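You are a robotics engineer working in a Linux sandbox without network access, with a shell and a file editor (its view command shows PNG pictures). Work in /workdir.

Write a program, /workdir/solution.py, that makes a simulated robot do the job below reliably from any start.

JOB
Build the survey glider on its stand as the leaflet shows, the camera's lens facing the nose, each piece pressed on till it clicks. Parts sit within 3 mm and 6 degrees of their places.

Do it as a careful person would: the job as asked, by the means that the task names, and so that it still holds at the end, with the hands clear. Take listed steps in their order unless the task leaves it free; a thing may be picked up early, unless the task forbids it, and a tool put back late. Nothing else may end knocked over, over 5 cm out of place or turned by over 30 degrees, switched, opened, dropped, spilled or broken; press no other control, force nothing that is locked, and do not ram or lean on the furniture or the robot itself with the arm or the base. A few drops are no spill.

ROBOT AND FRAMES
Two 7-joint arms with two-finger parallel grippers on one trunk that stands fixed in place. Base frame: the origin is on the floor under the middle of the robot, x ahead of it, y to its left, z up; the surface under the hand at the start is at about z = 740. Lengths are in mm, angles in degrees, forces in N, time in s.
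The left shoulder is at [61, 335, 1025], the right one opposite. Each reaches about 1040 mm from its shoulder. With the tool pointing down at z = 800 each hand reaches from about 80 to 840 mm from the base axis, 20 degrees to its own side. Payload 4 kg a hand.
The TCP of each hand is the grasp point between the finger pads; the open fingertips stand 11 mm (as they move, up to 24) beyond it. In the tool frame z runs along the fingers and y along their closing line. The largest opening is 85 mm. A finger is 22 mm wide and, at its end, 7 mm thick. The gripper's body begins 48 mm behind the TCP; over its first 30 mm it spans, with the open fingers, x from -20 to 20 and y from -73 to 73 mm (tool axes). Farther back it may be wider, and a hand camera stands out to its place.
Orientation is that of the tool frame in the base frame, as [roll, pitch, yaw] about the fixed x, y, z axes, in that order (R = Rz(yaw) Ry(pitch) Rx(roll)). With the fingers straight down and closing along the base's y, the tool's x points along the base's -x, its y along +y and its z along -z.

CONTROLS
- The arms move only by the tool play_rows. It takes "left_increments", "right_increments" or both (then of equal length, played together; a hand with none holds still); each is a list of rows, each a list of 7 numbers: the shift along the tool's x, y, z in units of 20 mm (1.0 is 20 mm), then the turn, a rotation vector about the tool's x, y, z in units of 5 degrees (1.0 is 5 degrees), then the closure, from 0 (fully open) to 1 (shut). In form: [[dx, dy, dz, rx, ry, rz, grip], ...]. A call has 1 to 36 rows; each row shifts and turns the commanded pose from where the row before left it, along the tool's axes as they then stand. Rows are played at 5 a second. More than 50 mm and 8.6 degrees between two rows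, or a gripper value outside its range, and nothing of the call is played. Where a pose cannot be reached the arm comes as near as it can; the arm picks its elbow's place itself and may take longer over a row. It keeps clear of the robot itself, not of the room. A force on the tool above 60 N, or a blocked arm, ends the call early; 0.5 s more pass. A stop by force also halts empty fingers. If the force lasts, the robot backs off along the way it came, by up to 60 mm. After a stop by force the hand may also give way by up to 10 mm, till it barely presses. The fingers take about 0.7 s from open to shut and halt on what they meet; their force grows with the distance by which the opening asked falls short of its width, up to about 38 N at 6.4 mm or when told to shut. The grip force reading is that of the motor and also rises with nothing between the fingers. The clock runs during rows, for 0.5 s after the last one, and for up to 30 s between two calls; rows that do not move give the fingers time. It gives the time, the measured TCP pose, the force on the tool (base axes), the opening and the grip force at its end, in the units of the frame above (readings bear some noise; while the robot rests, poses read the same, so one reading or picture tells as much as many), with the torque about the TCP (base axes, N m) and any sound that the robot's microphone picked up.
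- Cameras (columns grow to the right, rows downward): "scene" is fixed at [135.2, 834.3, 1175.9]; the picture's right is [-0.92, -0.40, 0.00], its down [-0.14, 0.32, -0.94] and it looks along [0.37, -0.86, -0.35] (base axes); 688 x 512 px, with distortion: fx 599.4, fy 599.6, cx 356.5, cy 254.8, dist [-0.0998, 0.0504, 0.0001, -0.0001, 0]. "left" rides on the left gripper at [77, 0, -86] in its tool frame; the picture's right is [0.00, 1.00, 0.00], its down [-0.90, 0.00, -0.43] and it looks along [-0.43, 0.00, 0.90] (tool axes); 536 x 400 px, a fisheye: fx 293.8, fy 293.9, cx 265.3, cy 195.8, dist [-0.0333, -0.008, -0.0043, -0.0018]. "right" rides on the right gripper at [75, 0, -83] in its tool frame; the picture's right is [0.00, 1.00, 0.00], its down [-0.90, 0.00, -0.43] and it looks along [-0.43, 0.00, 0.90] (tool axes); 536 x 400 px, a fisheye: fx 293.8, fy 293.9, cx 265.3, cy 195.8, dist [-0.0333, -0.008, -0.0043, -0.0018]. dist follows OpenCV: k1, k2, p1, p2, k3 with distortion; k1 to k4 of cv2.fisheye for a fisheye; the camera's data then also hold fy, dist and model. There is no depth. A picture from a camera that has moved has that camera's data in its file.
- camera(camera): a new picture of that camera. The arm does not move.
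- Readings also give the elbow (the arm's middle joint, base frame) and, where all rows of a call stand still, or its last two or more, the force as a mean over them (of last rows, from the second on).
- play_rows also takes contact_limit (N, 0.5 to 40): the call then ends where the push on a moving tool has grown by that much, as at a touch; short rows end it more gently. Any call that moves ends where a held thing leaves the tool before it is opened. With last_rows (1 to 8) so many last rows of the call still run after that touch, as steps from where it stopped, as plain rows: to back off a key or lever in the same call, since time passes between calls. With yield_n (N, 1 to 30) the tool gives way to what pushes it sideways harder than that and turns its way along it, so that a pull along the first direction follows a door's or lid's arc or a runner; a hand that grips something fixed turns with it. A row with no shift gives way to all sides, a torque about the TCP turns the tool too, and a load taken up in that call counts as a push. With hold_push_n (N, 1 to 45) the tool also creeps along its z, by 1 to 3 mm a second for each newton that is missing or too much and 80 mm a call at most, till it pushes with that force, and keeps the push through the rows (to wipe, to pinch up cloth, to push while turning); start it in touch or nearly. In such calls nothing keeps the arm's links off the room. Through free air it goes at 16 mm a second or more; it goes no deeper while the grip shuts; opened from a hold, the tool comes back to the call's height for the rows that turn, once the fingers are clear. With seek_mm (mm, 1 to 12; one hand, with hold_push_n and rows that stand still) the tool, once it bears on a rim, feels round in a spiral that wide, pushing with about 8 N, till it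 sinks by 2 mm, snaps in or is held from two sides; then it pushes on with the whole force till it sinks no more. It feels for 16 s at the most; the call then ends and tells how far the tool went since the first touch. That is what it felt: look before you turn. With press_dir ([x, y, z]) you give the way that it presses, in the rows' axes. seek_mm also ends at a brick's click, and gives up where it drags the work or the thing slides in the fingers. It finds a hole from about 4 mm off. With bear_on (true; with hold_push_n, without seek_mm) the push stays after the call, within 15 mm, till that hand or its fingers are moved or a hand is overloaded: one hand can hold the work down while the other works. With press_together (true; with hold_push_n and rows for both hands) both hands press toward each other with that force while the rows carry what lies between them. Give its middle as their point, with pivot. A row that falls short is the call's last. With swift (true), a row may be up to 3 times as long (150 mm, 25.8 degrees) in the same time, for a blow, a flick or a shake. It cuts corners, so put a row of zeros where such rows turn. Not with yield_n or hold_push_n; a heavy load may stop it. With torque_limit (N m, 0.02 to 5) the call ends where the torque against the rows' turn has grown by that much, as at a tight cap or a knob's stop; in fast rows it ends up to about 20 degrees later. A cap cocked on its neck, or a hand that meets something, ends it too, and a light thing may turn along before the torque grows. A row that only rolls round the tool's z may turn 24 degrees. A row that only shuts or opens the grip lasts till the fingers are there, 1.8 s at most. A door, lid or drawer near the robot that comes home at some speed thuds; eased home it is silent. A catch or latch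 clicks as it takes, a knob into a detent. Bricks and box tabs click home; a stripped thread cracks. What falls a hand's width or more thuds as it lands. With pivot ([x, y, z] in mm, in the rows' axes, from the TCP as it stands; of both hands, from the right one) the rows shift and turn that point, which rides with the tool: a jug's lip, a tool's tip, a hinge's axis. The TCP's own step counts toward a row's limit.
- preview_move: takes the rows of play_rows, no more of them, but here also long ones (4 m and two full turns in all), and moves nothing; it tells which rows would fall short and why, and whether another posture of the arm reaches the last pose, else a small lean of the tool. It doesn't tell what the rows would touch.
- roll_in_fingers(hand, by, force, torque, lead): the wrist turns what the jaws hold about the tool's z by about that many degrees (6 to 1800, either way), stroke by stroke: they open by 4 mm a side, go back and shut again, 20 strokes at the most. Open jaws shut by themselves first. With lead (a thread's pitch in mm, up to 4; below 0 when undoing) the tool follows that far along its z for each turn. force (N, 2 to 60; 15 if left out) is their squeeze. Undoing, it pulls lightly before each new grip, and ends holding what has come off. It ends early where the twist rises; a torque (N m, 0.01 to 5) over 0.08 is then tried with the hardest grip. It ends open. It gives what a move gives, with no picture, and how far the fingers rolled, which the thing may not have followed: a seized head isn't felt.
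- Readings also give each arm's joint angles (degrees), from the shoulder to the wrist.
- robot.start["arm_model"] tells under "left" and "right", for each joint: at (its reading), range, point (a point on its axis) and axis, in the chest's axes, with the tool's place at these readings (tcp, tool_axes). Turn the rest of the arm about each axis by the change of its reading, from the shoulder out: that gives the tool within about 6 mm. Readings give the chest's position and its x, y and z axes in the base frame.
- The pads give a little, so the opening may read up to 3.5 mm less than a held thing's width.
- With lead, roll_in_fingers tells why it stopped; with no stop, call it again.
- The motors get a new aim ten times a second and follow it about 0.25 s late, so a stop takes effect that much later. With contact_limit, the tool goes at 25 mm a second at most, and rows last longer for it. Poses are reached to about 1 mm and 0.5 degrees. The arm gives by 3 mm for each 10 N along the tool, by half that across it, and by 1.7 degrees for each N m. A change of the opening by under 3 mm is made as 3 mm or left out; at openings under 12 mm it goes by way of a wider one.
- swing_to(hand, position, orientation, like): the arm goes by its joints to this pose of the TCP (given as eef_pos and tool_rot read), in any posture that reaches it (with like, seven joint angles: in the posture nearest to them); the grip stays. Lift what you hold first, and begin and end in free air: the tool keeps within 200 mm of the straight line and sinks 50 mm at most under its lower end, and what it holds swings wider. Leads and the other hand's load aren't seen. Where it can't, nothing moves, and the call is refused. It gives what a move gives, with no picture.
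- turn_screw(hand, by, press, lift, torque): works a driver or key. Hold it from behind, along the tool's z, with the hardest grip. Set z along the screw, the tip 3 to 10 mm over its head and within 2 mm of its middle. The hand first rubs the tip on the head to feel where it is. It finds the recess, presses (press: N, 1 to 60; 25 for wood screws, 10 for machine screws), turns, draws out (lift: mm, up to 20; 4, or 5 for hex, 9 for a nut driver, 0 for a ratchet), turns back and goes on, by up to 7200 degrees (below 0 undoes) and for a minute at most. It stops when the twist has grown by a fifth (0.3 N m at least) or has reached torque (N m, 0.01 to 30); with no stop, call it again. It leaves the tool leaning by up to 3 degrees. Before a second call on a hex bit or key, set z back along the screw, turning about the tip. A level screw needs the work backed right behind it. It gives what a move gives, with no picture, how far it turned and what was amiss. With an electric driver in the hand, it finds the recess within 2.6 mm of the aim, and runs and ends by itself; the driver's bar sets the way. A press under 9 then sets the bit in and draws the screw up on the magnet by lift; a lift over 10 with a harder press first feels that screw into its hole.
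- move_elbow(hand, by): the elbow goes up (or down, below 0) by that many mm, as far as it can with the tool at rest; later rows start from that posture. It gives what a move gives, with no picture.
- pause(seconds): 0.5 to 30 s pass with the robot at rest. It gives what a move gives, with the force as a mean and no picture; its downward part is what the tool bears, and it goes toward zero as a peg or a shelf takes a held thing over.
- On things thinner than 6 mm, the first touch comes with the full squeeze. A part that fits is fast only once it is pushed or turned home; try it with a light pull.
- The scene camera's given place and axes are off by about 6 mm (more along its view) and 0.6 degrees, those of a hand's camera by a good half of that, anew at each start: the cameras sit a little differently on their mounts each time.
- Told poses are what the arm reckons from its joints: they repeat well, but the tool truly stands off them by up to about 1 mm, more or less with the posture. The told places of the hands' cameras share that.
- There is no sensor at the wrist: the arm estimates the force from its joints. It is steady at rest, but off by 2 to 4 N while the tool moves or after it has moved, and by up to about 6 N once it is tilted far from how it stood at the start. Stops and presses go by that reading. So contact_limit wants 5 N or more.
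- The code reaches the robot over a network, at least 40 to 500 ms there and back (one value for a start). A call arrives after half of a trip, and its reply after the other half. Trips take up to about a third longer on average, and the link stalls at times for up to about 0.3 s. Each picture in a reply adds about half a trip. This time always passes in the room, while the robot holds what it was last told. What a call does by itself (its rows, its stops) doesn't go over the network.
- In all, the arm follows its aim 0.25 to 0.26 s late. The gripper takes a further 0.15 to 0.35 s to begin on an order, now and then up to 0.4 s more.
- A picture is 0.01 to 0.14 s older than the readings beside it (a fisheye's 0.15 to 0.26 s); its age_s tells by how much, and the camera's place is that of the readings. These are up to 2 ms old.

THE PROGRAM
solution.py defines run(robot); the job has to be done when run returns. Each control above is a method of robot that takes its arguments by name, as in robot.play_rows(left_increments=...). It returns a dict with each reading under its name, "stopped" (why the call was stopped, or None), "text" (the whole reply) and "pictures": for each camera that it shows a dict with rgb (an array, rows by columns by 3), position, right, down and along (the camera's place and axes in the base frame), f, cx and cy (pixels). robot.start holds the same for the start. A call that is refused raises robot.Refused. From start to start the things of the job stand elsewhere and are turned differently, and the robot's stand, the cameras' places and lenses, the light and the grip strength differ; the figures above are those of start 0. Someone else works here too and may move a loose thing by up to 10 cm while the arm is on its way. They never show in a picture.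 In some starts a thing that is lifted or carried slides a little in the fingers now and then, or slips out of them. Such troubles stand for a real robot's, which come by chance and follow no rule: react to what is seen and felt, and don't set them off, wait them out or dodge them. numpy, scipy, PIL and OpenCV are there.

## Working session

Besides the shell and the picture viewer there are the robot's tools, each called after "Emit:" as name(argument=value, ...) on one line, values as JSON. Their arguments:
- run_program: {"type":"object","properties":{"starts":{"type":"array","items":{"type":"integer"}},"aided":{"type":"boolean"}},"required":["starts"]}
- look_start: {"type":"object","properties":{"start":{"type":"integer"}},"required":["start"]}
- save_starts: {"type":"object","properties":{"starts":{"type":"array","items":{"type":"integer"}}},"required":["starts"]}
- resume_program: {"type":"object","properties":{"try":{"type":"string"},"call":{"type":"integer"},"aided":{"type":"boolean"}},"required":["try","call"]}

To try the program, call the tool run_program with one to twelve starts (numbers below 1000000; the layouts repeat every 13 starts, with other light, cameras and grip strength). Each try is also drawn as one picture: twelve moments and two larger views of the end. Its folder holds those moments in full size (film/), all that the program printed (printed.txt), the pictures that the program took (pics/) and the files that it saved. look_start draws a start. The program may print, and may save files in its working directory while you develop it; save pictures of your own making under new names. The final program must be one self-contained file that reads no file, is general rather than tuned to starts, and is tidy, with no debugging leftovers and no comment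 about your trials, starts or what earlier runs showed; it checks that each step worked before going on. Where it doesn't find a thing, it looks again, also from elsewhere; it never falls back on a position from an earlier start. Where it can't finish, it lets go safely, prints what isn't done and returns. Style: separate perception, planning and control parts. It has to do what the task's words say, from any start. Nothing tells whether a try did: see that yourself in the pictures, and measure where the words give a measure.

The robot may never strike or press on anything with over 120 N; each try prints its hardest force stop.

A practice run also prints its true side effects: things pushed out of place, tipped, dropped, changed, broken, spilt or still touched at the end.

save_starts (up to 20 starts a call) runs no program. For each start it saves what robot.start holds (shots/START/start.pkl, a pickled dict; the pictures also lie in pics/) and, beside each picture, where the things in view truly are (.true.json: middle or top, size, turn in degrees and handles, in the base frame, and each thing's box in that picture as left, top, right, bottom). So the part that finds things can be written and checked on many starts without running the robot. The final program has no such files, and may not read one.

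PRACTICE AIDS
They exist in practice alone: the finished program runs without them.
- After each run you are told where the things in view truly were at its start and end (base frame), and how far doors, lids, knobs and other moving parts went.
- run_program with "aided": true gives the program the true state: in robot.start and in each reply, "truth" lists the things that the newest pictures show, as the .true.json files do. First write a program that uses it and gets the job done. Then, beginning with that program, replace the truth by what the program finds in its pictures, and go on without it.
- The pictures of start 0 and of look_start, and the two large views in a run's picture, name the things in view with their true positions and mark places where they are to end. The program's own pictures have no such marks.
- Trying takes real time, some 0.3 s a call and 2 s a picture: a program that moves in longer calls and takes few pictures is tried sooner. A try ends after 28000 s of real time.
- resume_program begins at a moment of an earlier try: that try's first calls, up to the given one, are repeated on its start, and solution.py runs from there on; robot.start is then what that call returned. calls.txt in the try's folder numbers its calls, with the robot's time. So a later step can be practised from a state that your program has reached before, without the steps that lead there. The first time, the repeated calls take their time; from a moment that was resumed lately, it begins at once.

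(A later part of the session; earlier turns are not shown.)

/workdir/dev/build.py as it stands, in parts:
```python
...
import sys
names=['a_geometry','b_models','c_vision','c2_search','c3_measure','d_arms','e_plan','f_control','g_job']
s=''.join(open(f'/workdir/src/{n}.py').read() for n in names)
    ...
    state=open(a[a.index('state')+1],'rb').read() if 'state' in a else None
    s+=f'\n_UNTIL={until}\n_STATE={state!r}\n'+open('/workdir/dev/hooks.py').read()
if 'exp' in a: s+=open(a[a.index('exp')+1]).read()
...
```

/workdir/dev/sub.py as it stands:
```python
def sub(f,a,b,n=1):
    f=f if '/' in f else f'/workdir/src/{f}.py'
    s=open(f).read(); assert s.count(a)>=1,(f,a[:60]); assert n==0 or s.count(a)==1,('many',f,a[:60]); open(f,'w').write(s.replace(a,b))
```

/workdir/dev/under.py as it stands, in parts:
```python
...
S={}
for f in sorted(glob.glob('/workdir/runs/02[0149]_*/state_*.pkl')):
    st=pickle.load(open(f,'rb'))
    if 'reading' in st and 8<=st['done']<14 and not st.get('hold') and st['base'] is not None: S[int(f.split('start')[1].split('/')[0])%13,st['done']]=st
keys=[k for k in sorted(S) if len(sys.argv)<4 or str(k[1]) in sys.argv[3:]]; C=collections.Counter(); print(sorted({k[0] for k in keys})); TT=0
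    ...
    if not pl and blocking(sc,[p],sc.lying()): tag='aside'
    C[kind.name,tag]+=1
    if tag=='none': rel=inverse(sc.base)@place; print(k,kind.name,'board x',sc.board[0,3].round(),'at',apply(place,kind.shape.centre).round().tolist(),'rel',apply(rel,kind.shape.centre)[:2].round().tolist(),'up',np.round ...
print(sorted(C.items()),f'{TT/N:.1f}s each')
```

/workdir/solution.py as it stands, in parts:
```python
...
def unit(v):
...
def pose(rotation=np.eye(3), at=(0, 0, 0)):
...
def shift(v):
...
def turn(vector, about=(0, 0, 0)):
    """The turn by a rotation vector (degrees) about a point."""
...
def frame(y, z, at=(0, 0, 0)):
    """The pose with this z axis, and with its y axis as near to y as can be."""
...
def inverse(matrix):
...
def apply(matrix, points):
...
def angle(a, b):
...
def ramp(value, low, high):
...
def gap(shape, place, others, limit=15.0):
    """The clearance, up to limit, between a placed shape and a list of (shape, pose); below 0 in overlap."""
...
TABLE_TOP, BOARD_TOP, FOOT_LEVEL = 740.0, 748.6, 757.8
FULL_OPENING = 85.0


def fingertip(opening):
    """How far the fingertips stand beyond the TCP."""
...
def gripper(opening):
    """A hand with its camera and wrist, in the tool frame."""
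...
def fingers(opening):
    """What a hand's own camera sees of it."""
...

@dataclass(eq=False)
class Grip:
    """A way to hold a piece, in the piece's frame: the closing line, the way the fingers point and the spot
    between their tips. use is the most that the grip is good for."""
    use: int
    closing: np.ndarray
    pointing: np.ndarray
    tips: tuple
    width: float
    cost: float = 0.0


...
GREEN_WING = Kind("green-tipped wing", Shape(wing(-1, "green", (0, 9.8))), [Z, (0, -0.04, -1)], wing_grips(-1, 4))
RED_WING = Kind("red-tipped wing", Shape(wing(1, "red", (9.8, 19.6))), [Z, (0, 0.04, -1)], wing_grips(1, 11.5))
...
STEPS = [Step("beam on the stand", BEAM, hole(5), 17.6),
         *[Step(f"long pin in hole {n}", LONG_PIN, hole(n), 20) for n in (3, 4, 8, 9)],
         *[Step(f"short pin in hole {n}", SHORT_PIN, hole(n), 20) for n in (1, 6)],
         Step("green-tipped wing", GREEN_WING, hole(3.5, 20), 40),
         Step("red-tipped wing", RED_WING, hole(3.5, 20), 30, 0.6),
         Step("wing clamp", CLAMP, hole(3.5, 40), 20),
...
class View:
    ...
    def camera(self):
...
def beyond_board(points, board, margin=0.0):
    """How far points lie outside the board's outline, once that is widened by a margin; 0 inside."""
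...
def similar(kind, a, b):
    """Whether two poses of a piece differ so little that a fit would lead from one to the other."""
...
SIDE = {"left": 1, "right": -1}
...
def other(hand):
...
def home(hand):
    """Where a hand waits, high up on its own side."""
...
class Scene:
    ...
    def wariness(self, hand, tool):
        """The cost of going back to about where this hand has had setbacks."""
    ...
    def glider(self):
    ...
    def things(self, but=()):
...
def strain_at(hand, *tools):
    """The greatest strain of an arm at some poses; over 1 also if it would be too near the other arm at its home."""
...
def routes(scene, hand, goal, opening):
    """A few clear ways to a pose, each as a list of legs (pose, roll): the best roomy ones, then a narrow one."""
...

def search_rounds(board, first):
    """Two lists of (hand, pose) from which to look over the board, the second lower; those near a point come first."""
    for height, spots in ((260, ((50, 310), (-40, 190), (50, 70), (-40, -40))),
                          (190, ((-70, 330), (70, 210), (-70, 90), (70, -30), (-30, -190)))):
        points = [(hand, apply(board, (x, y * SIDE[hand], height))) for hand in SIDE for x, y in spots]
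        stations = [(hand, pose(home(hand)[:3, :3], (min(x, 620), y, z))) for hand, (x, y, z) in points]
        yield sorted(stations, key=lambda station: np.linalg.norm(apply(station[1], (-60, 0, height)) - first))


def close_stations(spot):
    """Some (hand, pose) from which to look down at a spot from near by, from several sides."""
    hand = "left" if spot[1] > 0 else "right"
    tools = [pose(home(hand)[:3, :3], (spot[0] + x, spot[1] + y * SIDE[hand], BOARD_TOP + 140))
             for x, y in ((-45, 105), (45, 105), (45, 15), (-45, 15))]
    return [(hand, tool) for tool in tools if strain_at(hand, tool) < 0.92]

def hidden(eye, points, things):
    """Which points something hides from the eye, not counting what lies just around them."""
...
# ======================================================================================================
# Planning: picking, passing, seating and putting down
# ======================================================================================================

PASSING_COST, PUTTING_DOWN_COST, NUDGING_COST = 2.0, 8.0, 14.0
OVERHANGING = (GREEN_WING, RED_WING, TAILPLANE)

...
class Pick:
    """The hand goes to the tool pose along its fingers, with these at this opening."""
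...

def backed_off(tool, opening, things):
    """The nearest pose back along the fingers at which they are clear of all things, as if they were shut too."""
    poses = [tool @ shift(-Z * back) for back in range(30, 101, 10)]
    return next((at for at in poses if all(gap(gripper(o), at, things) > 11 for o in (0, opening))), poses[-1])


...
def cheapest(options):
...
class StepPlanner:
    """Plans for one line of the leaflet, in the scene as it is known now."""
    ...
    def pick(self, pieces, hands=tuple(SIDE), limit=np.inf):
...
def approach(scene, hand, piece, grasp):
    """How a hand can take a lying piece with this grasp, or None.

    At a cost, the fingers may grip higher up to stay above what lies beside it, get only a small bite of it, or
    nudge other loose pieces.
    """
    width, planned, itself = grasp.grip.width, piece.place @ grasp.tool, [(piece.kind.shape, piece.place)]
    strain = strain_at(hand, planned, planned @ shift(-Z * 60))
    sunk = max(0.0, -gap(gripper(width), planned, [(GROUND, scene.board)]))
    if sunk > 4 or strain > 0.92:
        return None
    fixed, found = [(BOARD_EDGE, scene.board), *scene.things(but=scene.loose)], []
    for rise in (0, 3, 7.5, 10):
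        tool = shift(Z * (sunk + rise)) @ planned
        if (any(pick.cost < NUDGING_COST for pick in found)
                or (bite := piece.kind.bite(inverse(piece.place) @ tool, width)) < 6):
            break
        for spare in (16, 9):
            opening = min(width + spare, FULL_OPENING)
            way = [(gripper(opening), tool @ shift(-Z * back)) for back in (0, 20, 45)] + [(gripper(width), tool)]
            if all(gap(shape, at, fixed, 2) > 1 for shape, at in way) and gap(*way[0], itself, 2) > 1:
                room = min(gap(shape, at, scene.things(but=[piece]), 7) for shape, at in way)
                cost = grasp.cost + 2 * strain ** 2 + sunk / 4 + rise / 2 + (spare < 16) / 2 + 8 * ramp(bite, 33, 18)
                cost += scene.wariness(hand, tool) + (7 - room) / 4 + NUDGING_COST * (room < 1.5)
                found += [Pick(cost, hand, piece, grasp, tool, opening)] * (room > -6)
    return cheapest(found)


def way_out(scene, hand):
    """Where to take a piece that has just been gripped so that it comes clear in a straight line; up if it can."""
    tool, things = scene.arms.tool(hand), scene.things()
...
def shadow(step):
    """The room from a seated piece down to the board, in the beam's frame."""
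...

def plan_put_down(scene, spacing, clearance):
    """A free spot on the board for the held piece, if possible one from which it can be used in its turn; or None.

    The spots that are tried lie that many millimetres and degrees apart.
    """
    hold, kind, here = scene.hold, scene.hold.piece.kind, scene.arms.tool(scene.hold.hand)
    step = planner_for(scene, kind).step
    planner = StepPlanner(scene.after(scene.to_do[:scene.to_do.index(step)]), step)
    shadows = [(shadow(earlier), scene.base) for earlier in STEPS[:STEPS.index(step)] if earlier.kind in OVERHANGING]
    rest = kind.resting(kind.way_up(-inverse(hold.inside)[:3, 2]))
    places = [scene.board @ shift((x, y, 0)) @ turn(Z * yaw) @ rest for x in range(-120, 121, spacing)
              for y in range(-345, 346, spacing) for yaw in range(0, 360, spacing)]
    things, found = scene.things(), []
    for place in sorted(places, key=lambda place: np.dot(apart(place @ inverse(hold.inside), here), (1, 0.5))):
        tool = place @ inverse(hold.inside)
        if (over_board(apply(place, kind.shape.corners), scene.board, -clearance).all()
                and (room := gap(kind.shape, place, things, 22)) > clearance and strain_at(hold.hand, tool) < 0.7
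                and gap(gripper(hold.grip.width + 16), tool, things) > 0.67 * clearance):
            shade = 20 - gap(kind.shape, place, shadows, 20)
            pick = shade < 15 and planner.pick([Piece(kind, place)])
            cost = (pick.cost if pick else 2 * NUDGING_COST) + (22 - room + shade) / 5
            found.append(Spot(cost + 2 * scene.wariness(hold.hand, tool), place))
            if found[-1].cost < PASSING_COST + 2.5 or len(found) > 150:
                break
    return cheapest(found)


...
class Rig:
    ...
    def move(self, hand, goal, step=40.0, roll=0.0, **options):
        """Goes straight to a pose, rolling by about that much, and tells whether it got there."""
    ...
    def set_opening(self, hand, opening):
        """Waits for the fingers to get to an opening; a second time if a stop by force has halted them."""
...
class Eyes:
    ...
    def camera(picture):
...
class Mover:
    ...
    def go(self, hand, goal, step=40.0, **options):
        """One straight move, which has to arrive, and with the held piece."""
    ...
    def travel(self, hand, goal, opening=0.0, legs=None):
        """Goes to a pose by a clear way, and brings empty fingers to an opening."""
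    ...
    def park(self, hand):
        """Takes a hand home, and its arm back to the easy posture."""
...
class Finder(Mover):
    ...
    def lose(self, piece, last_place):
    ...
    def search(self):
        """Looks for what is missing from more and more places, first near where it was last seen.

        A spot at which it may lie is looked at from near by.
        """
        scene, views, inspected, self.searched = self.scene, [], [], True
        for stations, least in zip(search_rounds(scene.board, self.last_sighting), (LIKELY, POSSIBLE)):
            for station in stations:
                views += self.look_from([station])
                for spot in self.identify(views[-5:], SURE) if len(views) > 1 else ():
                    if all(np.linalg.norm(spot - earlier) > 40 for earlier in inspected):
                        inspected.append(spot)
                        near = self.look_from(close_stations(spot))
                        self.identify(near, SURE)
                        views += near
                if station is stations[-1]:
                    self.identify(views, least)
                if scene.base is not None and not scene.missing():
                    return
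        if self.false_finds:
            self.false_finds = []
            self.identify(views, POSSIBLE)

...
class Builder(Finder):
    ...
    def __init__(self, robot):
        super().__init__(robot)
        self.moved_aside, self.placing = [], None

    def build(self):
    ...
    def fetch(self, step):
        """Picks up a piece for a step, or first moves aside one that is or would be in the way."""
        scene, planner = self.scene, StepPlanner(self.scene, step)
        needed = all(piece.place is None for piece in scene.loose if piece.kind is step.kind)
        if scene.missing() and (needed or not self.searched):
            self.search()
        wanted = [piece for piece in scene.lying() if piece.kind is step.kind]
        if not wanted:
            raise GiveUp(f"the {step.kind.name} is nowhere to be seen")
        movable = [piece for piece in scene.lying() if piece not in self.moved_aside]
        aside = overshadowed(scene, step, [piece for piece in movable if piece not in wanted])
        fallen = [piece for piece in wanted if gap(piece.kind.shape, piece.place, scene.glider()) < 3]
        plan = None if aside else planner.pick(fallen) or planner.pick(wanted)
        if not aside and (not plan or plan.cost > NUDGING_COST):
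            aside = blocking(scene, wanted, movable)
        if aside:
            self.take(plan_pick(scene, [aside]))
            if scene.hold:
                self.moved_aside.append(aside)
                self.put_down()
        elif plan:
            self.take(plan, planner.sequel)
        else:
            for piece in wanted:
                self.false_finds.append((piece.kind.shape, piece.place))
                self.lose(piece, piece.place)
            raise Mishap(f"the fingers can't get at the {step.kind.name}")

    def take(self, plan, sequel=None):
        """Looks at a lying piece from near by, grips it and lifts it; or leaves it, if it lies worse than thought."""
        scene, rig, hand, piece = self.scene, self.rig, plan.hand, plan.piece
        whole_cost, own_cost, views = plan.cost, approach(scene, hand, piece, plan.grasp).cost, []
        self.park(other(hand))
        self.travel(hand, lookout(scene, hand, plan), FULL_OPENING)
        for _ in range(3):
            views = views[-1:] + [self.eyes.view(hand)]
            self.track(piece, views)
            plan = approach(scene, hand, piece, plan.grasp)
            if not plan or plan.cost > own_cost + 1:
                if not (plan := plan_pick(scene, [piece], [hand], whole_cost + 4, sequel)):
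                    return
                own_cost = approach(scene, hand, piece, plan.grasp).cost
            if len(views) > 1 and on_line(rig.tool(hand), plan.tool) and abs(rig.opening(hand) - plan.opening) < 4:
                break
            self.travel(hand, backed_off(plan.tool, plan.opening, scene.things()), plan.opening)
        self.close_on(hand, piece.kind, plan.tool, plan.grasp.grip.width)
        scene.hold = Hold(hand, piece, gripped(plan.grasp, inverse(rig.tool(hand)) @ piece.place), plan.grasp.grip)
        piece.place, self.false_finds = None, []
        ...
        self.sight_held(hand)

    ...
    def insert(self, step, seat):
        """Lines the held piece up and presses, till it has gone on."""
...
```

```bash
cd /workdir && cat > /tmp/e.py <<'E'
import sys; sys.path.insert(0,'/workdir/dev')
from sub import sub
sub('b_models','''FULL_OPENING = 85.0
''','''FULL_OPENING, HAND_EYE = 85.0, (77, 0, -86)
''')
sub('e_plan','''def search_rounds(board, first):
    """Two lists of (hand, pose) from which to look over the board, the second lower; those near a point come first."""
    for height, spots in ((260, ((50, 310), (-40, 190), (50, 70), (-40, -40))),
                          (190, ((-70, 330), (70, 210), (-70, 90), (70, -30), (-30, -190)))):
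        points = [(hand, apply(board, (x, y * SIDE[hand], height))) for hand in SIDE for x, y in spots]
        stations = [(hand, pose(home(hand)[:3, :3], (min(x, 620), y, z))) for hand, (x, y, z) in points]
        yield sorted(stations, key=lambda station: np.linalg.norm(apply(station[1], (-60, 0, height)) - first))


def close_stations(spot):
    """Some (hand, pose) from which to look down at a spot from near by, from several sides."""
    hand = "left" if spot[1] > 0 else "right"
    tools = [pose(home(hand)[:3, :3], (spot[0] + x, spot[1] + y * SIDE[hand], BOARD_TOP + 140))
             for x, y in ((-45, 105), (45, 105), (45, 15), (-45, 15))]
''','''def search_rounds(scene, first):
    """Two lists of (hand, pose) from which to look over the board; those near a point come first.

    The first list also looks in under the wings, and the second is lower.
    """
    slanting = [station for shape, place in scene.glider() if shape in (GREEN_WING.shape, RED_WING.shape)
                for station in close_stations(apply(place, shape.centre), 160)]
    for height, spots, more in ((260, ((50, 310), (-40, 190), (50, 70), (-40, -40)), slanting),
                                (190, ((-70, 330), (70, 210), (-70, 90), (70, -30), (-30, -190)), [])):
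        points = [(hand, apply(scene.board, (x, y * SIDE[hand], height))) for hand in SIDE for x, y in spots]
        stations = [(hand, pose(home(hand)[:3, :3], (min(x, 620), y, z))) for hand, (x, y, z) in points] + more
        yield sorted(stations, key=lambda station: np.linalg.norm((apply(station[1], -60 * X) - first)[:2]))


def close_stations(spot, reach=45):
    """Some (hand, pose) from which to look down at a spot from near by, from that far before and behind it."""
    hand = "left" if spot[1] > scene_middle else "right"
    tools = [pose(home(hand)[:3, :3], (spot[0] + x, spot[1] + y * SIDE[hand], BOARD_TOP + 140))
             for x, y in ((-reach, 105), (reach, 105), (reach, 15), (-reach, 15))]
'''.replace('scene_middle','0'))
sub('g_job','search_rounds(scene.board, self.last_sighting)','search_rounds(scene, self.last_sighting)')
sub('e_plan','''PASSING_COST, PUTTING_DOWN_COST, NUDGING_COST = 2.0, 8.0, 14.0
''','''PASSING_COST, PUTTING_DOWN_COST, NUDGING_COST, PUSHING_COST = 2.0, 8.0, 14.0, 22.0
''')
sub('e_plan','''def backed_off(tool, opening, things):''','''@dataclass
class Push:
    """The hand goes to the tool pose along its shut fingers, and then shifts by way along the board."""
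    cost: float
    hand: str
    piece: Piece
    tool: np.ndarray
    way: np.ndarray


def backed_off(tool, opening, things):''')
sub('e_plan','''    At a cost, the fingers may grip higher up to stay above what lies beside it, get only a small bite of it, or
    nudge other loose pieces.
''','''    At a cost, the fingers may grip higher up to stay above what lies beside it, get only a small bite of it, or
    nudge other loose pieces; and the glider may hide it from the hand's camera.
''')
sub('e_plan','''                found += [Pick(cost, hand, piece, grasp, tool, opening)] * (room > -6)
    return cheapest(found)
''','''                found += [Pick(cost, hand, piece, grasp, tool, opening)] * (room > -6)
    if best := cheapest(found):
        unseen = hidden(apply(best.tool @ shift(-Z * 40), HAND_EYE), apply(piece.place, piece.kind.core), fixed)
        best.cost += PUSHING_COST * ramp(unseen.mean(), 0.6, 0.9)
    return best
''')
sub('e_plan','''def plan_put_down(scene, spacing, clearance):''','''def slides(scene, piece, direction):
    """How far a piece can slide in a direction without nearing the board's edge, as (cost, way) for each 15 mm."""
    shape, obstacles, found = piece.kind.shape, scene.obstacles(but=[piece]), []
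    shadows = [(shadow(step), scene.base) for step in STEPS if step.kind in OVERHANGING and step not in scene.to_do]
    middle, tight = apply(piece.place, shape.centre), gap(shape, piece.place, obstacles, 0) - 1
    for length in range(15, 151, 15):
        place = shift(direction * length) @ piece.place
        astray = beyond_board(np.array([middle, apply(place, shape.centre)]), scene.board, -50)
        if gap(shape, place, obstacles) < tight or astray[1] > astray[0]:
            break
        room = gap(shape, place, scene.things(but=[piece]) + shadows, 50)
        found.append((length / 100 + 4 * ramp(length, 45, 15) - room / 12, direction * length))
    return found


def pushers(piece, direction):
    """Some (cost, pose) of shut fingers just behind a piece that is to go in a direction, upright and leaning."""
    skin = apply(piece.place, np.vstack([solid.skin for solid in piece.kind.shape.solids]))
    middle = apply(piece.place, piece.kind.shape.centre)
    for lean, half, height in itertools.product((0, 18, -18, 33, -33, 45, -45), (0, 180), (5, 13)):
        tips = frame(direction, -Z, (*middle[:2], skin[:, 2].min() + height + 11 * abs(np.sin(np.radians(lean)))))
        tips = tips @ turn(Z * half) @ turn(Y * lean)
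        across, _, beyond = apply(inverse(tips), skin).T
        if len(met := skin[(np.abs(across) < 9) & (beyond < -2)]):
            behind = shift(direction * (((met - middle) @ direction).min() - 17))
            yield abs(lean) / 40 + height / 15, behind @ tips @ shift(-Z * fingertip(0))


def plan_push(scene, piece):
    """How a hand can push a piece along the board to where it has more room, or None."""
    options, best, others = [], None, scene.obstacles(but=[piece])
    for bearing in range(0, 360, 15):
        direction = turn(Z * bearing)[:3, 0]
        if ways := slides(scene, piece, direction):
            options += [(effort + min(cost for cost, _ in ways), effort, tool, ways)
                        for effort, tool in pushers(piece, direction)]
    for least, effort, tool, ways in sorted(options, key=lambda option: option[0]):
        if best and least > best.cost - 0.3:
            break
        entry = [tool @ shift(-Z * back) for back in (0, 20, 45)]
        hands = [hand for hand in SIDE if strain_at(hand, *entry) < 0.92]
        if hands and all(gap(gripper(0), at, scene.obstacles(), 4) > 3.5 for at in entry):
            for cost, way in itertools.takewhile(lambda w: gap(gripper(0), shift(w[1]) @ tool, others, 4) > 3.5, ways):
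                for hand in hands:
                    if (strain := strain_at(hand, tool, shift(way) @ tool)) < 0.92:
                        total = cost + effort + 2 * strain ** 2 + scene.wariness(hand, tool)
                        best = cheapest([best, Push(total, hand, piece, tool, way)])
    return best


def plan_put_down(scene, spacing, clearance):''')
sub('e_plan','# Planning: picking, passing, seating and putting down','# Planning: picking, passing, seating, pushing and putting down')
sub('g_job','''        self.moved_aside, self.placing = [], None
''','''        self.moved_aside, self.pushed_from, self.placing = [], [], None
''')
sub('g_job','''        """Picks up a piece for a step, or first moves aside one that is or would be in the way."""''',
'''        """Picks up a piece for a step. First moves aside one that is or would be in the way, or pushes it clear."""''')
sub('g_job','''        elif plan:
            self.take(plan, planner.sequel)
''','''        elif (not plan or plan.cost > PUSHING_COST) and (push := self.push_for(wanted)):
            self.push_clear(push)
        elif plan:
            self.take(plan, planner.sequel)
''')
sub('g_job','''    def take(self, plan, sequel=None):''','''    def push_for(self, pieces):
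        """The best push for one of these pieces, other than one that two pushes have left as it lay; or None."""
        return cheapest(plan_push(self.scene, piece) for piece in pieces
                        if sum(similar(piece.kind, piece.place, place) for place in self.pushed_from) < 2)

    def push_clear(self, push):
        """Gently pushes a piece along the board with shut fingers. It then has to be looked for anew."""
        scene, rig, hand, piece = self.scene, self.rig, push.hand, push.piece
        self.park(hand)
        self.park(other(hand))
        rig.set_opening(hand, 0)
        self.travel(hand, backed_off(push.tool, 0, scene.things()))
        if rig.move(hand, push.tool, 12, contact_limit=8):
            rig.move(hand, shift(push.way) @ push.tool, 8, contact_limit=8)
        clear = backed_off(shift(-5 * unit(push.way)) @ rig.tool(hand), 0, scene.things())
        scene.setbacks.append((hand, push.tool))
        self.pushed_from.append(piece.place)
        self.lose(piece, shift(push.way) @ piece.place)
        self.go(hand, clear, 20)

    def take(self, plan, sequel=None):''')
E
python3 /tmp/e.py; python3 dev/build.py final; python3 dev/lint.py; cp dev/backups/solution_final_0710.py solution.py
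python3 - <<'E'
import sys; sys.path.insert(0,'/workdir/dev')
from sub import sub
f='/workdir/dev/under.py'
sub(f,"    C[kind.name,tag]+=1\n","""    pu=None
    if tag!='aside' and (not pl or pl.cost>PUSHING_COST):
        t=time.process_time(); pu=plan_push(sc,p); t=time.process_time()-t
        if pu:
            legs=next(routes(sc,pu.hand,backed_off(pu.tool,0,sc.things()),0),None)
            p.place=shift(pu.way)@place; q=StepPlanner(sc,step).pick([p]); p.place=place
            print('   push',kind.name,'blind' if pl else '',pu.hand,(inverse(sc.base)[:3,:3]@pu.way)[:2].round(),'lean',round(angle(pu.tool[:3,2],-Z)),f'c{pu.cost:.1f} {t:.1f}s','route',legs and len(legs),'then',q and round(q.cost,1),flush=True); tag='push'
    C[tag]+=1
""")
sub(f,"if 'reading' in st and 8<=","if 8<=")
sub(f,"02[0149]_*","0[12][0149]_*")
E
(timeout 500 python3 dev/under.py 70 1 > /tmp/o1.txt 2>&1 &); timeout 500 python3 dev/under.py 70 2 > /tmp/o2.txt 2>&1; sleep 5; cat /tmp/o1.txt /tmp/o2.txt
```

```text
2693 lines
unused def run
unused def __post_init__
undefined set()
[0, 1, 3, 4, 5, 6, 7, 8, 9, 10, 11, 12]
   push wing clamp  left [ -35. -130.] lean 45 c-0.6 1.1s route 1 then 2.7
   push camera pod  right [  0. -45.] lean 45 c4.2 2.2s route 1 then None
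   push tailplane  right [  8. -13.] lean 33 c7.6 1.9s route 1 then None
(0, 9) wing clamp board x 500.0 at [485.0, -32.0, 758.0] rel [23.0, 71.0] up [0.0, 0.0, 1.0] yaw -8.0 foot 24
   push canopy  right [-23. -39.] lean 33 c3.8 2.0s route 2 then 16.7
   push fin  right [ -8. -29.] lean 45 c6.0 2.2s route 2 then None
   push canopy  right [ 7. 44.] lean 33 c3.1 2.1s route 2 then 16.4
   push canopy  right [ -39. -145.] lean 45 c3.0 2.1s route 2 then 10.5
   push tailplane  left [-43.  12.] lean 18 c4.1 1.8s route 2 then 6.7
   push wing clamp  right [  38. -145.] lean 33 c-0.8 0.7s route 3 then 0.8
(4, 13) camera pod board x 499.0 at [512.0, 98.0, 763.0] rel [-4.0, -57.0] up [0.0, 0.0, 1.0] yaw 50.0 foot 3
   push camera pod  right [ -0. -15.] lean 33 c8.0 2.9s route 2 then None
   push tailplane  right [-32. -32.] lean 33 c3.9 2.0s route 2 then None
   push tailplane  right [-23. -39.] lean 45 c4.1 1.9s route 2 then 17.5
   push wing clamp  left [ -7. 120.] lean 18 c-2.2 0.3s route 2 then 0.1
   push canopy  left [-52.  29.] lean 45 c-1.3 0.9s route 1 then 4.0
   push fin  left [-39. 145.] lean 33 c1.0 0.6s route 2 then 2.9
   push fin  left [ -4. -14.] lean 33 c7.3 1.9s route 2 then None
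[('dear', 6), ('none', 2), ('ok', 46), ('push', 16)] 0.7s each
[0, 1, 3, 4, 5, 6, 7, 8, 9, 10, 11, 12]
(8, 10) tailplane board x 500.0 at [536.0, 97.0, 758.0] rel [25.0, 132.0] up [0.0, 0.0, 1.0] yaw -21.0 foot 23
   push wing clamp  left [  0. 105.] lean 45 c1.8 1.8s route 2 then 4.7
(1, 13) camera pod board x 500.0 at [491.0, -90.0, 763.0] rel [16.0, 80.0] up [0.0, 0.0, 1.0] yaw -111.0 foot 23
   push canopy blind left [-9. 12.] lean 45 c8.4 2.5s route 1 then 16.7
(5, 9) wing clamp board x 449.0 at [416.0, -121.0, 758.0] rel [42.0, 60.0] up [0.0, 0.0, 1.0] yaw 82.0 foot 3
   push wing clamp  right [-0. 75.] lean 33 c1.1 1.5s route 2 then 2.0
   push tailplane  left [-0. 45.] lean 33 c3.4 1.5s route 2 then None
   push canopy  left [ -0. 120.] lean 33 c-1.3 0.8s route 2 then 2.9
   push tailplane  left [  0. 120.] lean 33 c2.9 1.0s route 2 then 0.8
   push canopy  left [ 0. 90.] lean 45 c-0.4 1.1s route 2 then 4.6
   push camera pod  right [ -21. -103.] lean 45 c2.4 1.8s route 1 then 3.3
   push fin  right [  0. 135.] lean 18 c-2.0 0.5s route 1 then 3.0
   push fin blind right [ 1. 90.] lean 33 c-1.6 0.6s route 2 then 3.0
   push wing clamp  left [-22.  39.] lean 45 c4.1 1.8s route 2 then None
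   push wing clamp  left [   0. -105.] lean 45 c0.4 1.6s route None then 0.1
(6, 12) canopy board x 388.0 at [366.0, 22.0, 760.0] rel [-20.0, -67.0] up [0.0, 1.0, -0.0] yaw -76.0 foot 7
   push tailplane  left [  4. -14.] lean 45 c7.7 1.6s route 2 then None
   push camera pod  right [29.  8.] lean 45 c3.8 2.0s route 2 then None
[('dear', 11), ('none', 4), ('ok', 41), ('push', 14)] 2.1s each
```

```bash
cd /workdir && cmp solution.py dev/backups/solution_final_0710.py && echo "solution.py = 0710 build"; diff -r src dev/backups/src_0710 | grep -c '^[<>]'; sed -n '/^def slides/,/^def plan_put_down/p' src/e_plan.py; cat dev/under.py
```

```text
solution.py = 0710 build
126
def slides(scene, piece, direction):
    """How far a piece can slide in a direction without nearing the board's edge, as (cost, way) for each 15 mm."""
    shape, obstacles, found = piece.kind.shape, scene.obstacles(but=[piece]), []
    shadows = [(shadow(step), scene.base) for step in STEPS if step.kind in OVERHANGING and step not in scene.to_do]
    middle, tight = apply(piece.place, shape.centre), gap(shape, piece.place, obstacles, 0) - 1
    for length in range(15, 151, 15):
        place = shift(direction * length) @ piece.place
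        astray = beyond_board(np.array([middle, apply(place, shape.centre)]), scene.board, -50)
        if gap(shape, place, obstacles) < tight or astray[1] > astray[0]:
            break
        room = gap(shape, place, scene.things(but=[piece]) + shadows, 50)
        found.append((length / 100 + 4 * ramp(length, 45, 15) - room / 12, direction * length))
    return found


def pushers(piece, direction):
    """Some (cost, pose) of shut fingers just behind a piece that is to go in a direction, upright and leaning."""
    skin = apply(piece.place, np.vstack([solid.skin for solid in piece.kind.shape.solids]))
    middle = apply(piece.place, piece.kind.shape.centre)
    for lean, half, height in itertools.product((0, 18, -18, 33, -33, 45, -45), (0, 180), (5, 13)):
        tips = frame(direction, -Z, (*middle[:2], skin[:, 2].min() + height + 11 * abs(np.sin(np.radians(lean)))))
        tips = tips @ turn(Z * half) @ turn(Y * lean)
        across, _, beyond = apply(inverse(tips), skin).T
        if len(met := skin[(np.abs(across) < 9) & (beyond < -2)]):
            behind = shift(direction * (((met - middle) @ direction).min() - 17))
            yield abs(lean) / 40 + height / 15, behind @ tips @ shift(-Z * fingertip(0))


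def plan_push(scene, piece):
    """How a hand can push a piece along the board to where it has more room, or None."""
    options, best, others = [], None, scene.obstacles(but=[piece])
    for bearing in range(0, 360, 15):
        direction = turn(Z * bearing)[:3, 0]
        if ways := slides(scene, piece, direction):
            options += [(effort + min(cost for cost, _ in ways), effort, tool, ways)
                        for effort, tool in pushers(piece, direction)]
    for least, effort, tool, ways in sorted(options, key=lambda option: option[0]):
        if best and least > best.cost - 0.3:
            break
        entry = [tool @ shift(-Z * back) for back in (0, 20, 45)]
        hands = [hand for hand in SIDE if strain_at(hand, *entry) < 0.92]
        if hands and all(gap(gripper(0), at, scene.obstacles(), 4) > 3.5 for at in entry):
            for cost, way in itertools.takewhile(lambda w: gap(gripper(0), shift(w[1]) @ tool, others, 4) > 3.5, ways):
                for hand in hands:
                    if (strain := strain_at(hand, tool, shift(way) @ tool)) < 0.92:
                        total = cost + effort + 2 * strain ** 2 + scene.wariness(hand, tool)
                        best = cheapest([best, Push(total, hand, piece, tool, way)])
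    return best


def plan_put_down(scene, spacing, clearance):
"""under.py N seed [kinds]: the wanted piece at random places near/under the wings; lists those without a pick"""
from views import *
import collections
N,seed=int(sys.argv[1]),int(sys.argv[2]); rng=np.random.default_rng(seed)
S={}
for f in sorted(glob.glob('/workdir/runs/0[12][0149]_*/state_*.pkl')):
    st=pickle.load(open(f,'rb'))
    if 8<=st['done']<14 and not st.get('hold') and st['base'] is not None: S[int(f.split('start')[1].split('/')[0])%13,st['done']]=st
keys=[k for k in sorted(S) if len(sys.argv)<4 or str(k[1]) in sys.argv[3:]]; C=collections.Counter(); print(sorted({k[0] for k in keys})); TT=0
from fin import reading,HOME
for i in range(N):
    k=keys[rng.integers(len(keys))]; sc=builder({**S[k],'reading':reading(HOME)}).scene; step=sc.to_do[0]; p=next(p for p in sc.loose if p.kind is step.kind); kind=p.kind
    shadows=[(shadow(s),sc.base) for s in STEPS[:k[1]] if s.kind in OVERHANGING]
    for _ in range(3000):
        up=kind.ups[0] if rng.random()<.6 else kind.ups[rng.integers(len(kind.ups))]
        place=sc.board@shift((rng.uniform(-140,140),rng.uniform(-280,280),0))@turn(Z*rng.uniform(0,360))@kind.resting(up)
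        if gap(kind.shape,place,shadows,20)<8 and gap(kind.shape,place,sc.things(but=[p]))>1 and over_board(apply(place,kind.shape.centre),sc.board,-10): break
    p.place=place; t=time.process_time(); pl=StepPlanner(sc,step).pick([p]); TT+=time.process_time()-t
    tag='none' if not pl else 'dear' if pl.cost>NUDGING_COST else 'ok'
    if not pl and blocking(sc,[p],sc.lying()): tag='aside'
    pu=None
    if tag!='aside' and (not pl or pl.cost>PUSHING_COST):
        t=time.process_time(); pu=plan_push(sc,p); t=time.process_time()-t
        if pu:
            legs=next(routes(sc,pu.hand,backed_off(pu.tool,0,sc.things()),0),None)
            p.place=shift(pu.way)@place; q=StepPlanner(sc,step).pick([p]); p.place=place
            print('   push',kind.name,'blind' if pl else '',pu.hand,(inverse(sc.base)[:3,:3]@pu.way)[:2].round(),'lean',round(angle(pu.tool[:3,2],-Z)),f'c{pu.cost:.1f} {t:.1f}s','route',legs and len(legs),'then',q and round(q.cost,1),flush=True); tag='push'
    C[tag]+=1
    if tag=='none': rel=inverse(sc.base)@place; print(k,kind.name,'board x',sc.board[0,3].round(),'at',apply(place,kind.shape.centre).round().tolist(),'rel',apply(rel,kind.shape.centre)[:2].round().tolist(),'up',np.round(up,1).tolist(),'yaw',np.degrees(np.arctan2(rel[1,0],rel[0,0])).round(),'foot',round(gap(kind.shape,place,foot_among(sc.things()),99)),flush=True)
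print(sorted(C.items()),f'{TT/N:.1f}s each')
```

```bash
cd /workdir && ls src dev dev/backups && wc -l src/* && ls runs | tail -20
```

```text
dev:
ba.py
ba_show.py
backups
base.py
bite.py
bite2.py
build.py
cal1.py
cal2.py
cal3.py
cam.py
cand1.py
cl.py
cmp.py
colstat.py
crops.py
dbg1.py
dbg2.py
depth.py
det1.py
det2.py
elb.py
exp9.py
exp_drop.py
fb.py
fin.py
find1.py
find2.py
foot2.py
foot56.py
gaps.py
grip1.py
held1.py
held2.py
hooks.py
hover.py
lay.py
lg.py
lint.py
mix1.py
mix2.py
ov.py
pin1.py
pin2.py
plan1.py
plan2.py
pm.py
prof1.py
put1.py
reach1.py
replay.py
rest1.py
rest2.py
route1.py
route2.py
seat1.py
sheet.py
snd.py
st.py
st_023_start0_d5.pkl
st_023_start3_d5.pkl
st_023_start4_d0.pkl
st_023_start7_d0.pkl
stray1.py
sub.py
sup.py
surv.py
surv2.py
surv3.py
surv4.py
surv5.py
surv6.py
tools.py
track1.py
track2.py
under.py
views.py
wid.py

dev/backups:
solution_dev_0400.py
solution_final_0040.py
solution_final_0420.py
solution_final_0610.py
solution_final_0710.py
src_0040
src_0400
src_0420
src_0605
src_0710
src_2113
src_2215

src:
a_geometry.py
b_models.py
c2_search.py
c3_measure.py
c_vision.py
d_arms.py
e_plan.py
f_control.py
g_job.py
   201 src/a_geometry.py
   305 src/b_models.py
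   347 src/c2_search.py
   112 src/c3_measure.py
   301 src/c_vision.py
   116 src/d_arms.py
   580 src/e_plan.py
   164 src/f_control.py
   560 src/g_job.py
  2686 total
030_start55
030_start56
030_start57
030_start58
030_start61
031_start56
032_start56
033_start56
034_start59
034_start60
034_start62
034_start63
034_start64
034_start65
035_start66
035_start67
035_start68
035_start69
035_start70
035_start73
```

```bash
cd /workdir && diff -u dev/backups/src_0710/e_plan.py src/e_plan.py; diff -u dev/backups/src_0710/g_job.py src/g_job.py; for f in a_geometry b_models c_vision c2_search c3_measure d_arms f_control; do diff -u dev/backups/src_0710/$f.py src/$f.py; done
```

```text
--- dev/backups/src_0710/e_plan.py	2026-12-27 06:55:41.457783597 +0000
+++ src/e_plan.py	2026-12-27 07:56:37.213914325 +0000
@@ -192,20 +192,25 @@
             yield tool
 
 
-def search_rounds(board, first):
-    """Two lists of (hand, pose) from which to look over the board, the second lower; those near a point come first."""
-    for height, spots in ((260, ((50, 310), (-40, 190), (50, 70), (-40, -40))),
-                          (190, ((-70, 330), (70, 210), (-70, 90), (70, -30), (-30, -190)))):
-        points = [(hand, apply(board, (x, y * SIDE[hand], height))) for hand in SIDE for x, y in spots]
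-        stations = [(hand, pose(home(hand)[:3, :3], (min(x, 620), y, z))) for hand, (x, y, z) in points]
-        yield sorted(stations, key=lambda station: np.linalg.norm(apply(station[1], (-60, 0, height)) - first))
+def search_rounds(scene, first):
+    """Two lists of (hand, pose) from which to look over the board; those near a point come first.
+
+    The first list also looks in under the wings, and the second is lower.
+    """
+    slanting = [station for shape, place in scene.glider() if shape in (GREEN_WING.shape, RED_WING.shape)
+                for station in close_stations(apply(place, shape.centre), 160)]
+    for height, spots, more in ((260, ((50, 310), (-40, 190), (50, 70), (-40, -40)), slanting),
+                                (190, ((-70, 330), (70, 210), (-70, 90), (70, -30), (-30, -190)), [])):
+        points = [(hand, apply(scene.board, (x, y * SIDE[hand], height))) for hand in SIDE for x, y in spots]
+        stations = [(hand, pose(home(hand)[:3, :3], (min(x, 620), y, z))) for hand, (x, y, z) in points] + more
+        yield sorted(stations, key=lambda station: np.linalg.norm((apply(station[1], -60 * X) - first)[:2]))
 
 
-def close_stations(spot):
-    """Some (hand, pose) from which to look down at a spot from near by, from several sides."""
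+def close_stations(spot, reach=45):
+    """Some (hand, pose) from which to look down at a spot from near by, from that far before and behind it."""
     hand = "left" if spot[1] > 0 else "right"
     tools = [pose(home(hand)[:3, :3], (spot[0] + x, spot[1] + y * SIDE[hand], BOARD_TOP + 140))
-             for x, y in ((-45, 105), (45, 105), (45, 15), (-45, 15))]
+             for x, y in ((-reach, 105), (reach, 105), (reach, 15), (-reach, 15))]
     return [(hand, tool) for tool in tools if strain_at(hand, tool) < 0.92]
 
 
@@ -215,10 +220,10 @@
 
 
 # ======================================================================================================
-# Planning: picking, passing, seating and putting down
+# Planning: picking, passing, seating, pushing and putting down
 # ======================================================================================================
 
-PASSING_COST, PUTTING_DOWN_COST, NUDGING_COST = 2.0, 8.0, 14.0
+PASSING_COST, PUTTING_DOWN_COST, NUDGING_COST, PUSHING_COST = 2.0, 8.0, 14.0, 22.0
 OVERHANGING = (GREEN_WING, RED_WING, TAILPLANE)
 
 
@@ -255,6 +260,16 @@
     opening: float
 
 
+@dataclass
+class Push:
+    """The hand goes to the tool pose along its shut fingers, and then shifts by way along the board."""
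+    cost: float
+    hand: str
+    piece: Piece
+    tool: np.ndarray
+    way: np.ndarray
+
+
 def backed_off(tool, opening, things):
     """The nearest pose back along the fingers at which they are clear of all things, as if they were shut too."""
     poses = [tool @ shift(-Z * back) for back in range(30, 101, 10)]
@@ -386,7 +401,7 @@
     """How a hand can take a lying piece with this grasp, or None.
 
     At a cost, the fingers may grip higher up to stay above what lies beside it, get only a small bite of it, or
-    nudge other loose pieces.
+    nudge other loose pieces; and the glider may hide it from the hand's camera.
     """
     width, planned, itself = grasp.grip.width, piece.place @ grasp.tool, [(piece.kind.shape, piece.place)]
     strain = strain_at(hand, planned, planned @ shift(-Z * 60))
@@ -407,7 +422,10 @@
                 cost = grasp.cost + 2 * strain ** 2 + sunk / 4 + rise / 2 + (spare < 16) / 2 + 8 * ramp(bite, 33, 18)
                 cost += scene.wariness(hand, tool) + (7 - room) / 4 + NUDGING_COST * (room < 1.5)
                 found += [Pick(cost, hand, piece, grasp, tool, opening)] * (room > -6)
-    return cheapest(found)
+    if best := cheapest(found):
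+        unseen = hidden(apply(best.tool @ shift(-Z * 40), HAND_EYE), apply(piece.place, piece.kind.core), fixed)
+        best.cost += PUSHING_COST * ramp(unseen.mean(), 0.6, 0.9)
+    return best
 
 
 def way_out(scene, hand):
@@ -485,6 +503,56 @@
     return None
 
 
+def slides(scene, piece, direction):
+    """How far a piece can slide in a direction without nearing the board's edge, as (cost, way) for each 15 mm."""
+    shape, obstacles, found = piece.kind.shape, scene.obstacles(but=[piece]), []
+    shadows = [(shadow(step), scene.base) for step in STEPS if step.kind in OVERHANGING and step not in scene.to_do]
+    middle, tight = apply(piece.place, shape.centre), gap(shape, piece.place, obstacles, 0) - 1
+    for length in range(15, 151, 15):
+        place = shift(direction * length) @ piece.place
+        astray = beyond_board(np.array([middle, apply(place, shape.centre)]), scene.board, -50)
+        if gap(shape, place, obstacles) < tight or astray[1] > astray[0]:
+            break
+        room = gap(shape, place, scene.things(but=[piece]) + shadows, 50)
+        found.append((length / 100 + 4 * ramp(length, 45, 15) - room / 12, direction * length))
+    return found
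+
+
+def pushers(piece, direction):
+    """Some (cost, pose) of shut fingers just behind a piece that is to go in a direction, upright and leaning."""
+    skin = apply(piece.place, np.vstack([solid.skin for solid in piece.kind.shape.solids]))
+    middle = apply(piece.place, piece.kind.shape.centre)
+    for lean, half, height in itertools.product((0, 18, -18, 33, -33, 45, -45), (0, 180), (5, 13)):
+        tips = frame(direction, -Z, (*middle[:2], skin[:, 2].min() + height + 11 * abs(np.sin(np.radians(lean)))))
+        tips = tips @ turn(Z * half) @ turn(Y * lean)
+        across, _, beyond = apply(inverse(tips), skin).T
+        if len(met := skin[(np.abs(across) < 9) & (beyond < -2)]):
+            behind = shift(direction * (((met - middle) @ direction).min() - 17))
+            yield abs(lean) / 40 + height / 15, behind @ tips @ shift(-Z * fingertip(0))
+
+
+def plan_push(scene, piece):
+    """How a hand can push a piece along the board to where it has more room, or None."""
+    options, best, others = [], None, scene.obstacles(but=[piece])
+    for bearing in range(0, 360, 15):
+        direction = turn(Z * bearing)[:3, 0]
+        if ways := slides(scene, piece, direction):
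+            options += [(effort + min(cost for cost, _ in ways), effort, tool, ways)
+                        for effort, tool in pushers(piece, direction)]
+    for least, effort, tool, ways in sorted(options, key=lambda option: option[0]):
+        if best and least > best.cost - 0.3:
+            break
+        entry = [tool @ shift(-Z * back) for back in (0, 20, 45)]
+        hands = [hand for hand in SIDE if strain_at(hand, *entry) < 0.92]
+        if hands and all(gap(gripper(0), at, scene.obstacles(), 4) > 3.5 for at in entry):
+            for cost, way in itertools.takewhile(lambda w: gap(gripper(0), shift(w[1]) @ tool, others, 4) > 3.5, ways):
+                for hand in hands:
+                    if (strain := strain_at(hand, tool, shift(way) @ tool)) < 0.92:
+                        total = cost + effort + 2 * strain ** 2 + scene.wariness(hand, tool)
+                        best = cheapest([best, Push(total, hand, piece, tool, way)])
+    return best
+
+
 def plan_put_down(scene, spacing, clearance):
     """A free spot on the board for the held piece, if possible one from which it can be used in its turn; or None.
 
--- dev/backups/src_0710/g_job.py	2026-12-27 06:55:41.457803267 +0000
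+++ src/g_job.py	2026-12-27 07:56:37.215908367 +0000
@@ -158,7 +158,7 @@
         A spot at which it may lie is looked at from near by.
         """
         scene, views, inspected, self.searched = self.scene, [], [], True
-        for stations, least in zip(search_rounds(scene.board, self.last_sighting), (LIKELY, POSSIBLE)):
+        for stations, least in zip(search_rounds(scene, self.last_sighting), (LIKELY, POSSIBLE)):
             for station in stations:
                 views += self.look_from([station])
                 for spot in self.identify(views[-5:], SURE) if len(views) > 1 else ():
@@ -246,7 +246,7 @@
 
     def __init__(self, robot):
         super().__init__(robot)
-        self.moved_aside, self.placing = [], None
+        self.moved_aside, self.pushed_from, self.placing = [], [], None
 
     def build(self):
         self.survey()
@@ -307,7 +307,7 @@
                     self.park(hand)
 
     def fetch(self, step):
-        """Picks up a piece for a step, or first moves aside one that is or would be in the way."""
+        """Picks up a piece for a step. First moves aside one that is or would be in the way, or pushes it clear."""
         scene, planner = self.scene, StepPlanner(self.scene, step)
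         needed = all(piece.place is None for piece in scene.loose if piece.kind is step.kind)
         if scene.missing() and (needed or not self.searched):
@@ -326,6 +326,8 @@
             if scene.hold:
                 self.moved_aside.append(aside)
                 self.put_down()
+        elif (not plan or plan.cost > PUSHING_COST) and (push := self.push_for(wanted)):
+            self.push_clear(push)
         elif plan:
             self.take(plan, planner.sequel)
         else:
@@ -334,6 +336,26 @@
                 self.lose(piece, piece.place)
             raise Mishap(f"the fingers can't get at the {step.kind.name}")
 
+    def push_for(self, pieces):
+        """The best push for one of these pieces, other than one that two pushes have left as it lay; or None."""
+        return cheapest(plan_push(self.scene, piece) for piece in pieces
+                        if sum(similar(piece.kind, piece.place, place) for place in self.pushed_from) < 2)
+
+    def push_clear(self, push):
+        """Gently pushes a piece along the board with shut fingers. It then has to be looked for anew."""
+        scene, rig, hand, piece = self.scene, self.rig, push.hand, push.piece
+        self.park(hand)
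+        self.park(other(hand))
+        rig.set_opening(hand, 0)
+        self.travel(hand, backed_off(push.tool, 0, scene.things()))
+        if rig.move(hand, push.tool, 12, contact_limit=8):
+            rig.move(hand, shift(push.way) @ push.tool, 8, contact_limit=8)
+        clear = backed_off(shift(-5 * unit(push.way)) @ rig.tool(hand), 0, scene.things())
+        scene.setbacks.append((hand, push.tool))
+        self.pushed_from.append(piece.place)
+        self.lose(piece, shift(push.way) @ piece.place)
+        self.go(hand, clear, 20)
+
     def take(self, plan, sequel=None):
         """Looks at a lying piece from near by, grips it and lifts it; or leaves it, if it lies worse than thought."""
         scene, rig, hand, piece = self.scene, self.rig, plan.hand, plan.piece
--- dev/backups/src_0710/b_models.py	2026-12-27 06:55:41.457733967 +0000
+++ src/b_models.py	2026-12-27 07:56:37.207489161 +0000
@@ -4,7 +4,7 @@
 # ======================================================================================================
 
 TABLE_TOP, BOARD_TOP, FOOT_LEVEL = 740.0, 748.6, 757.8
-FULL_OPENING = 85.0
+FULL_OPENING, HAND_EYE = 85.0, (77, 0, -86)
 
 
 def fingertip(opening):
```

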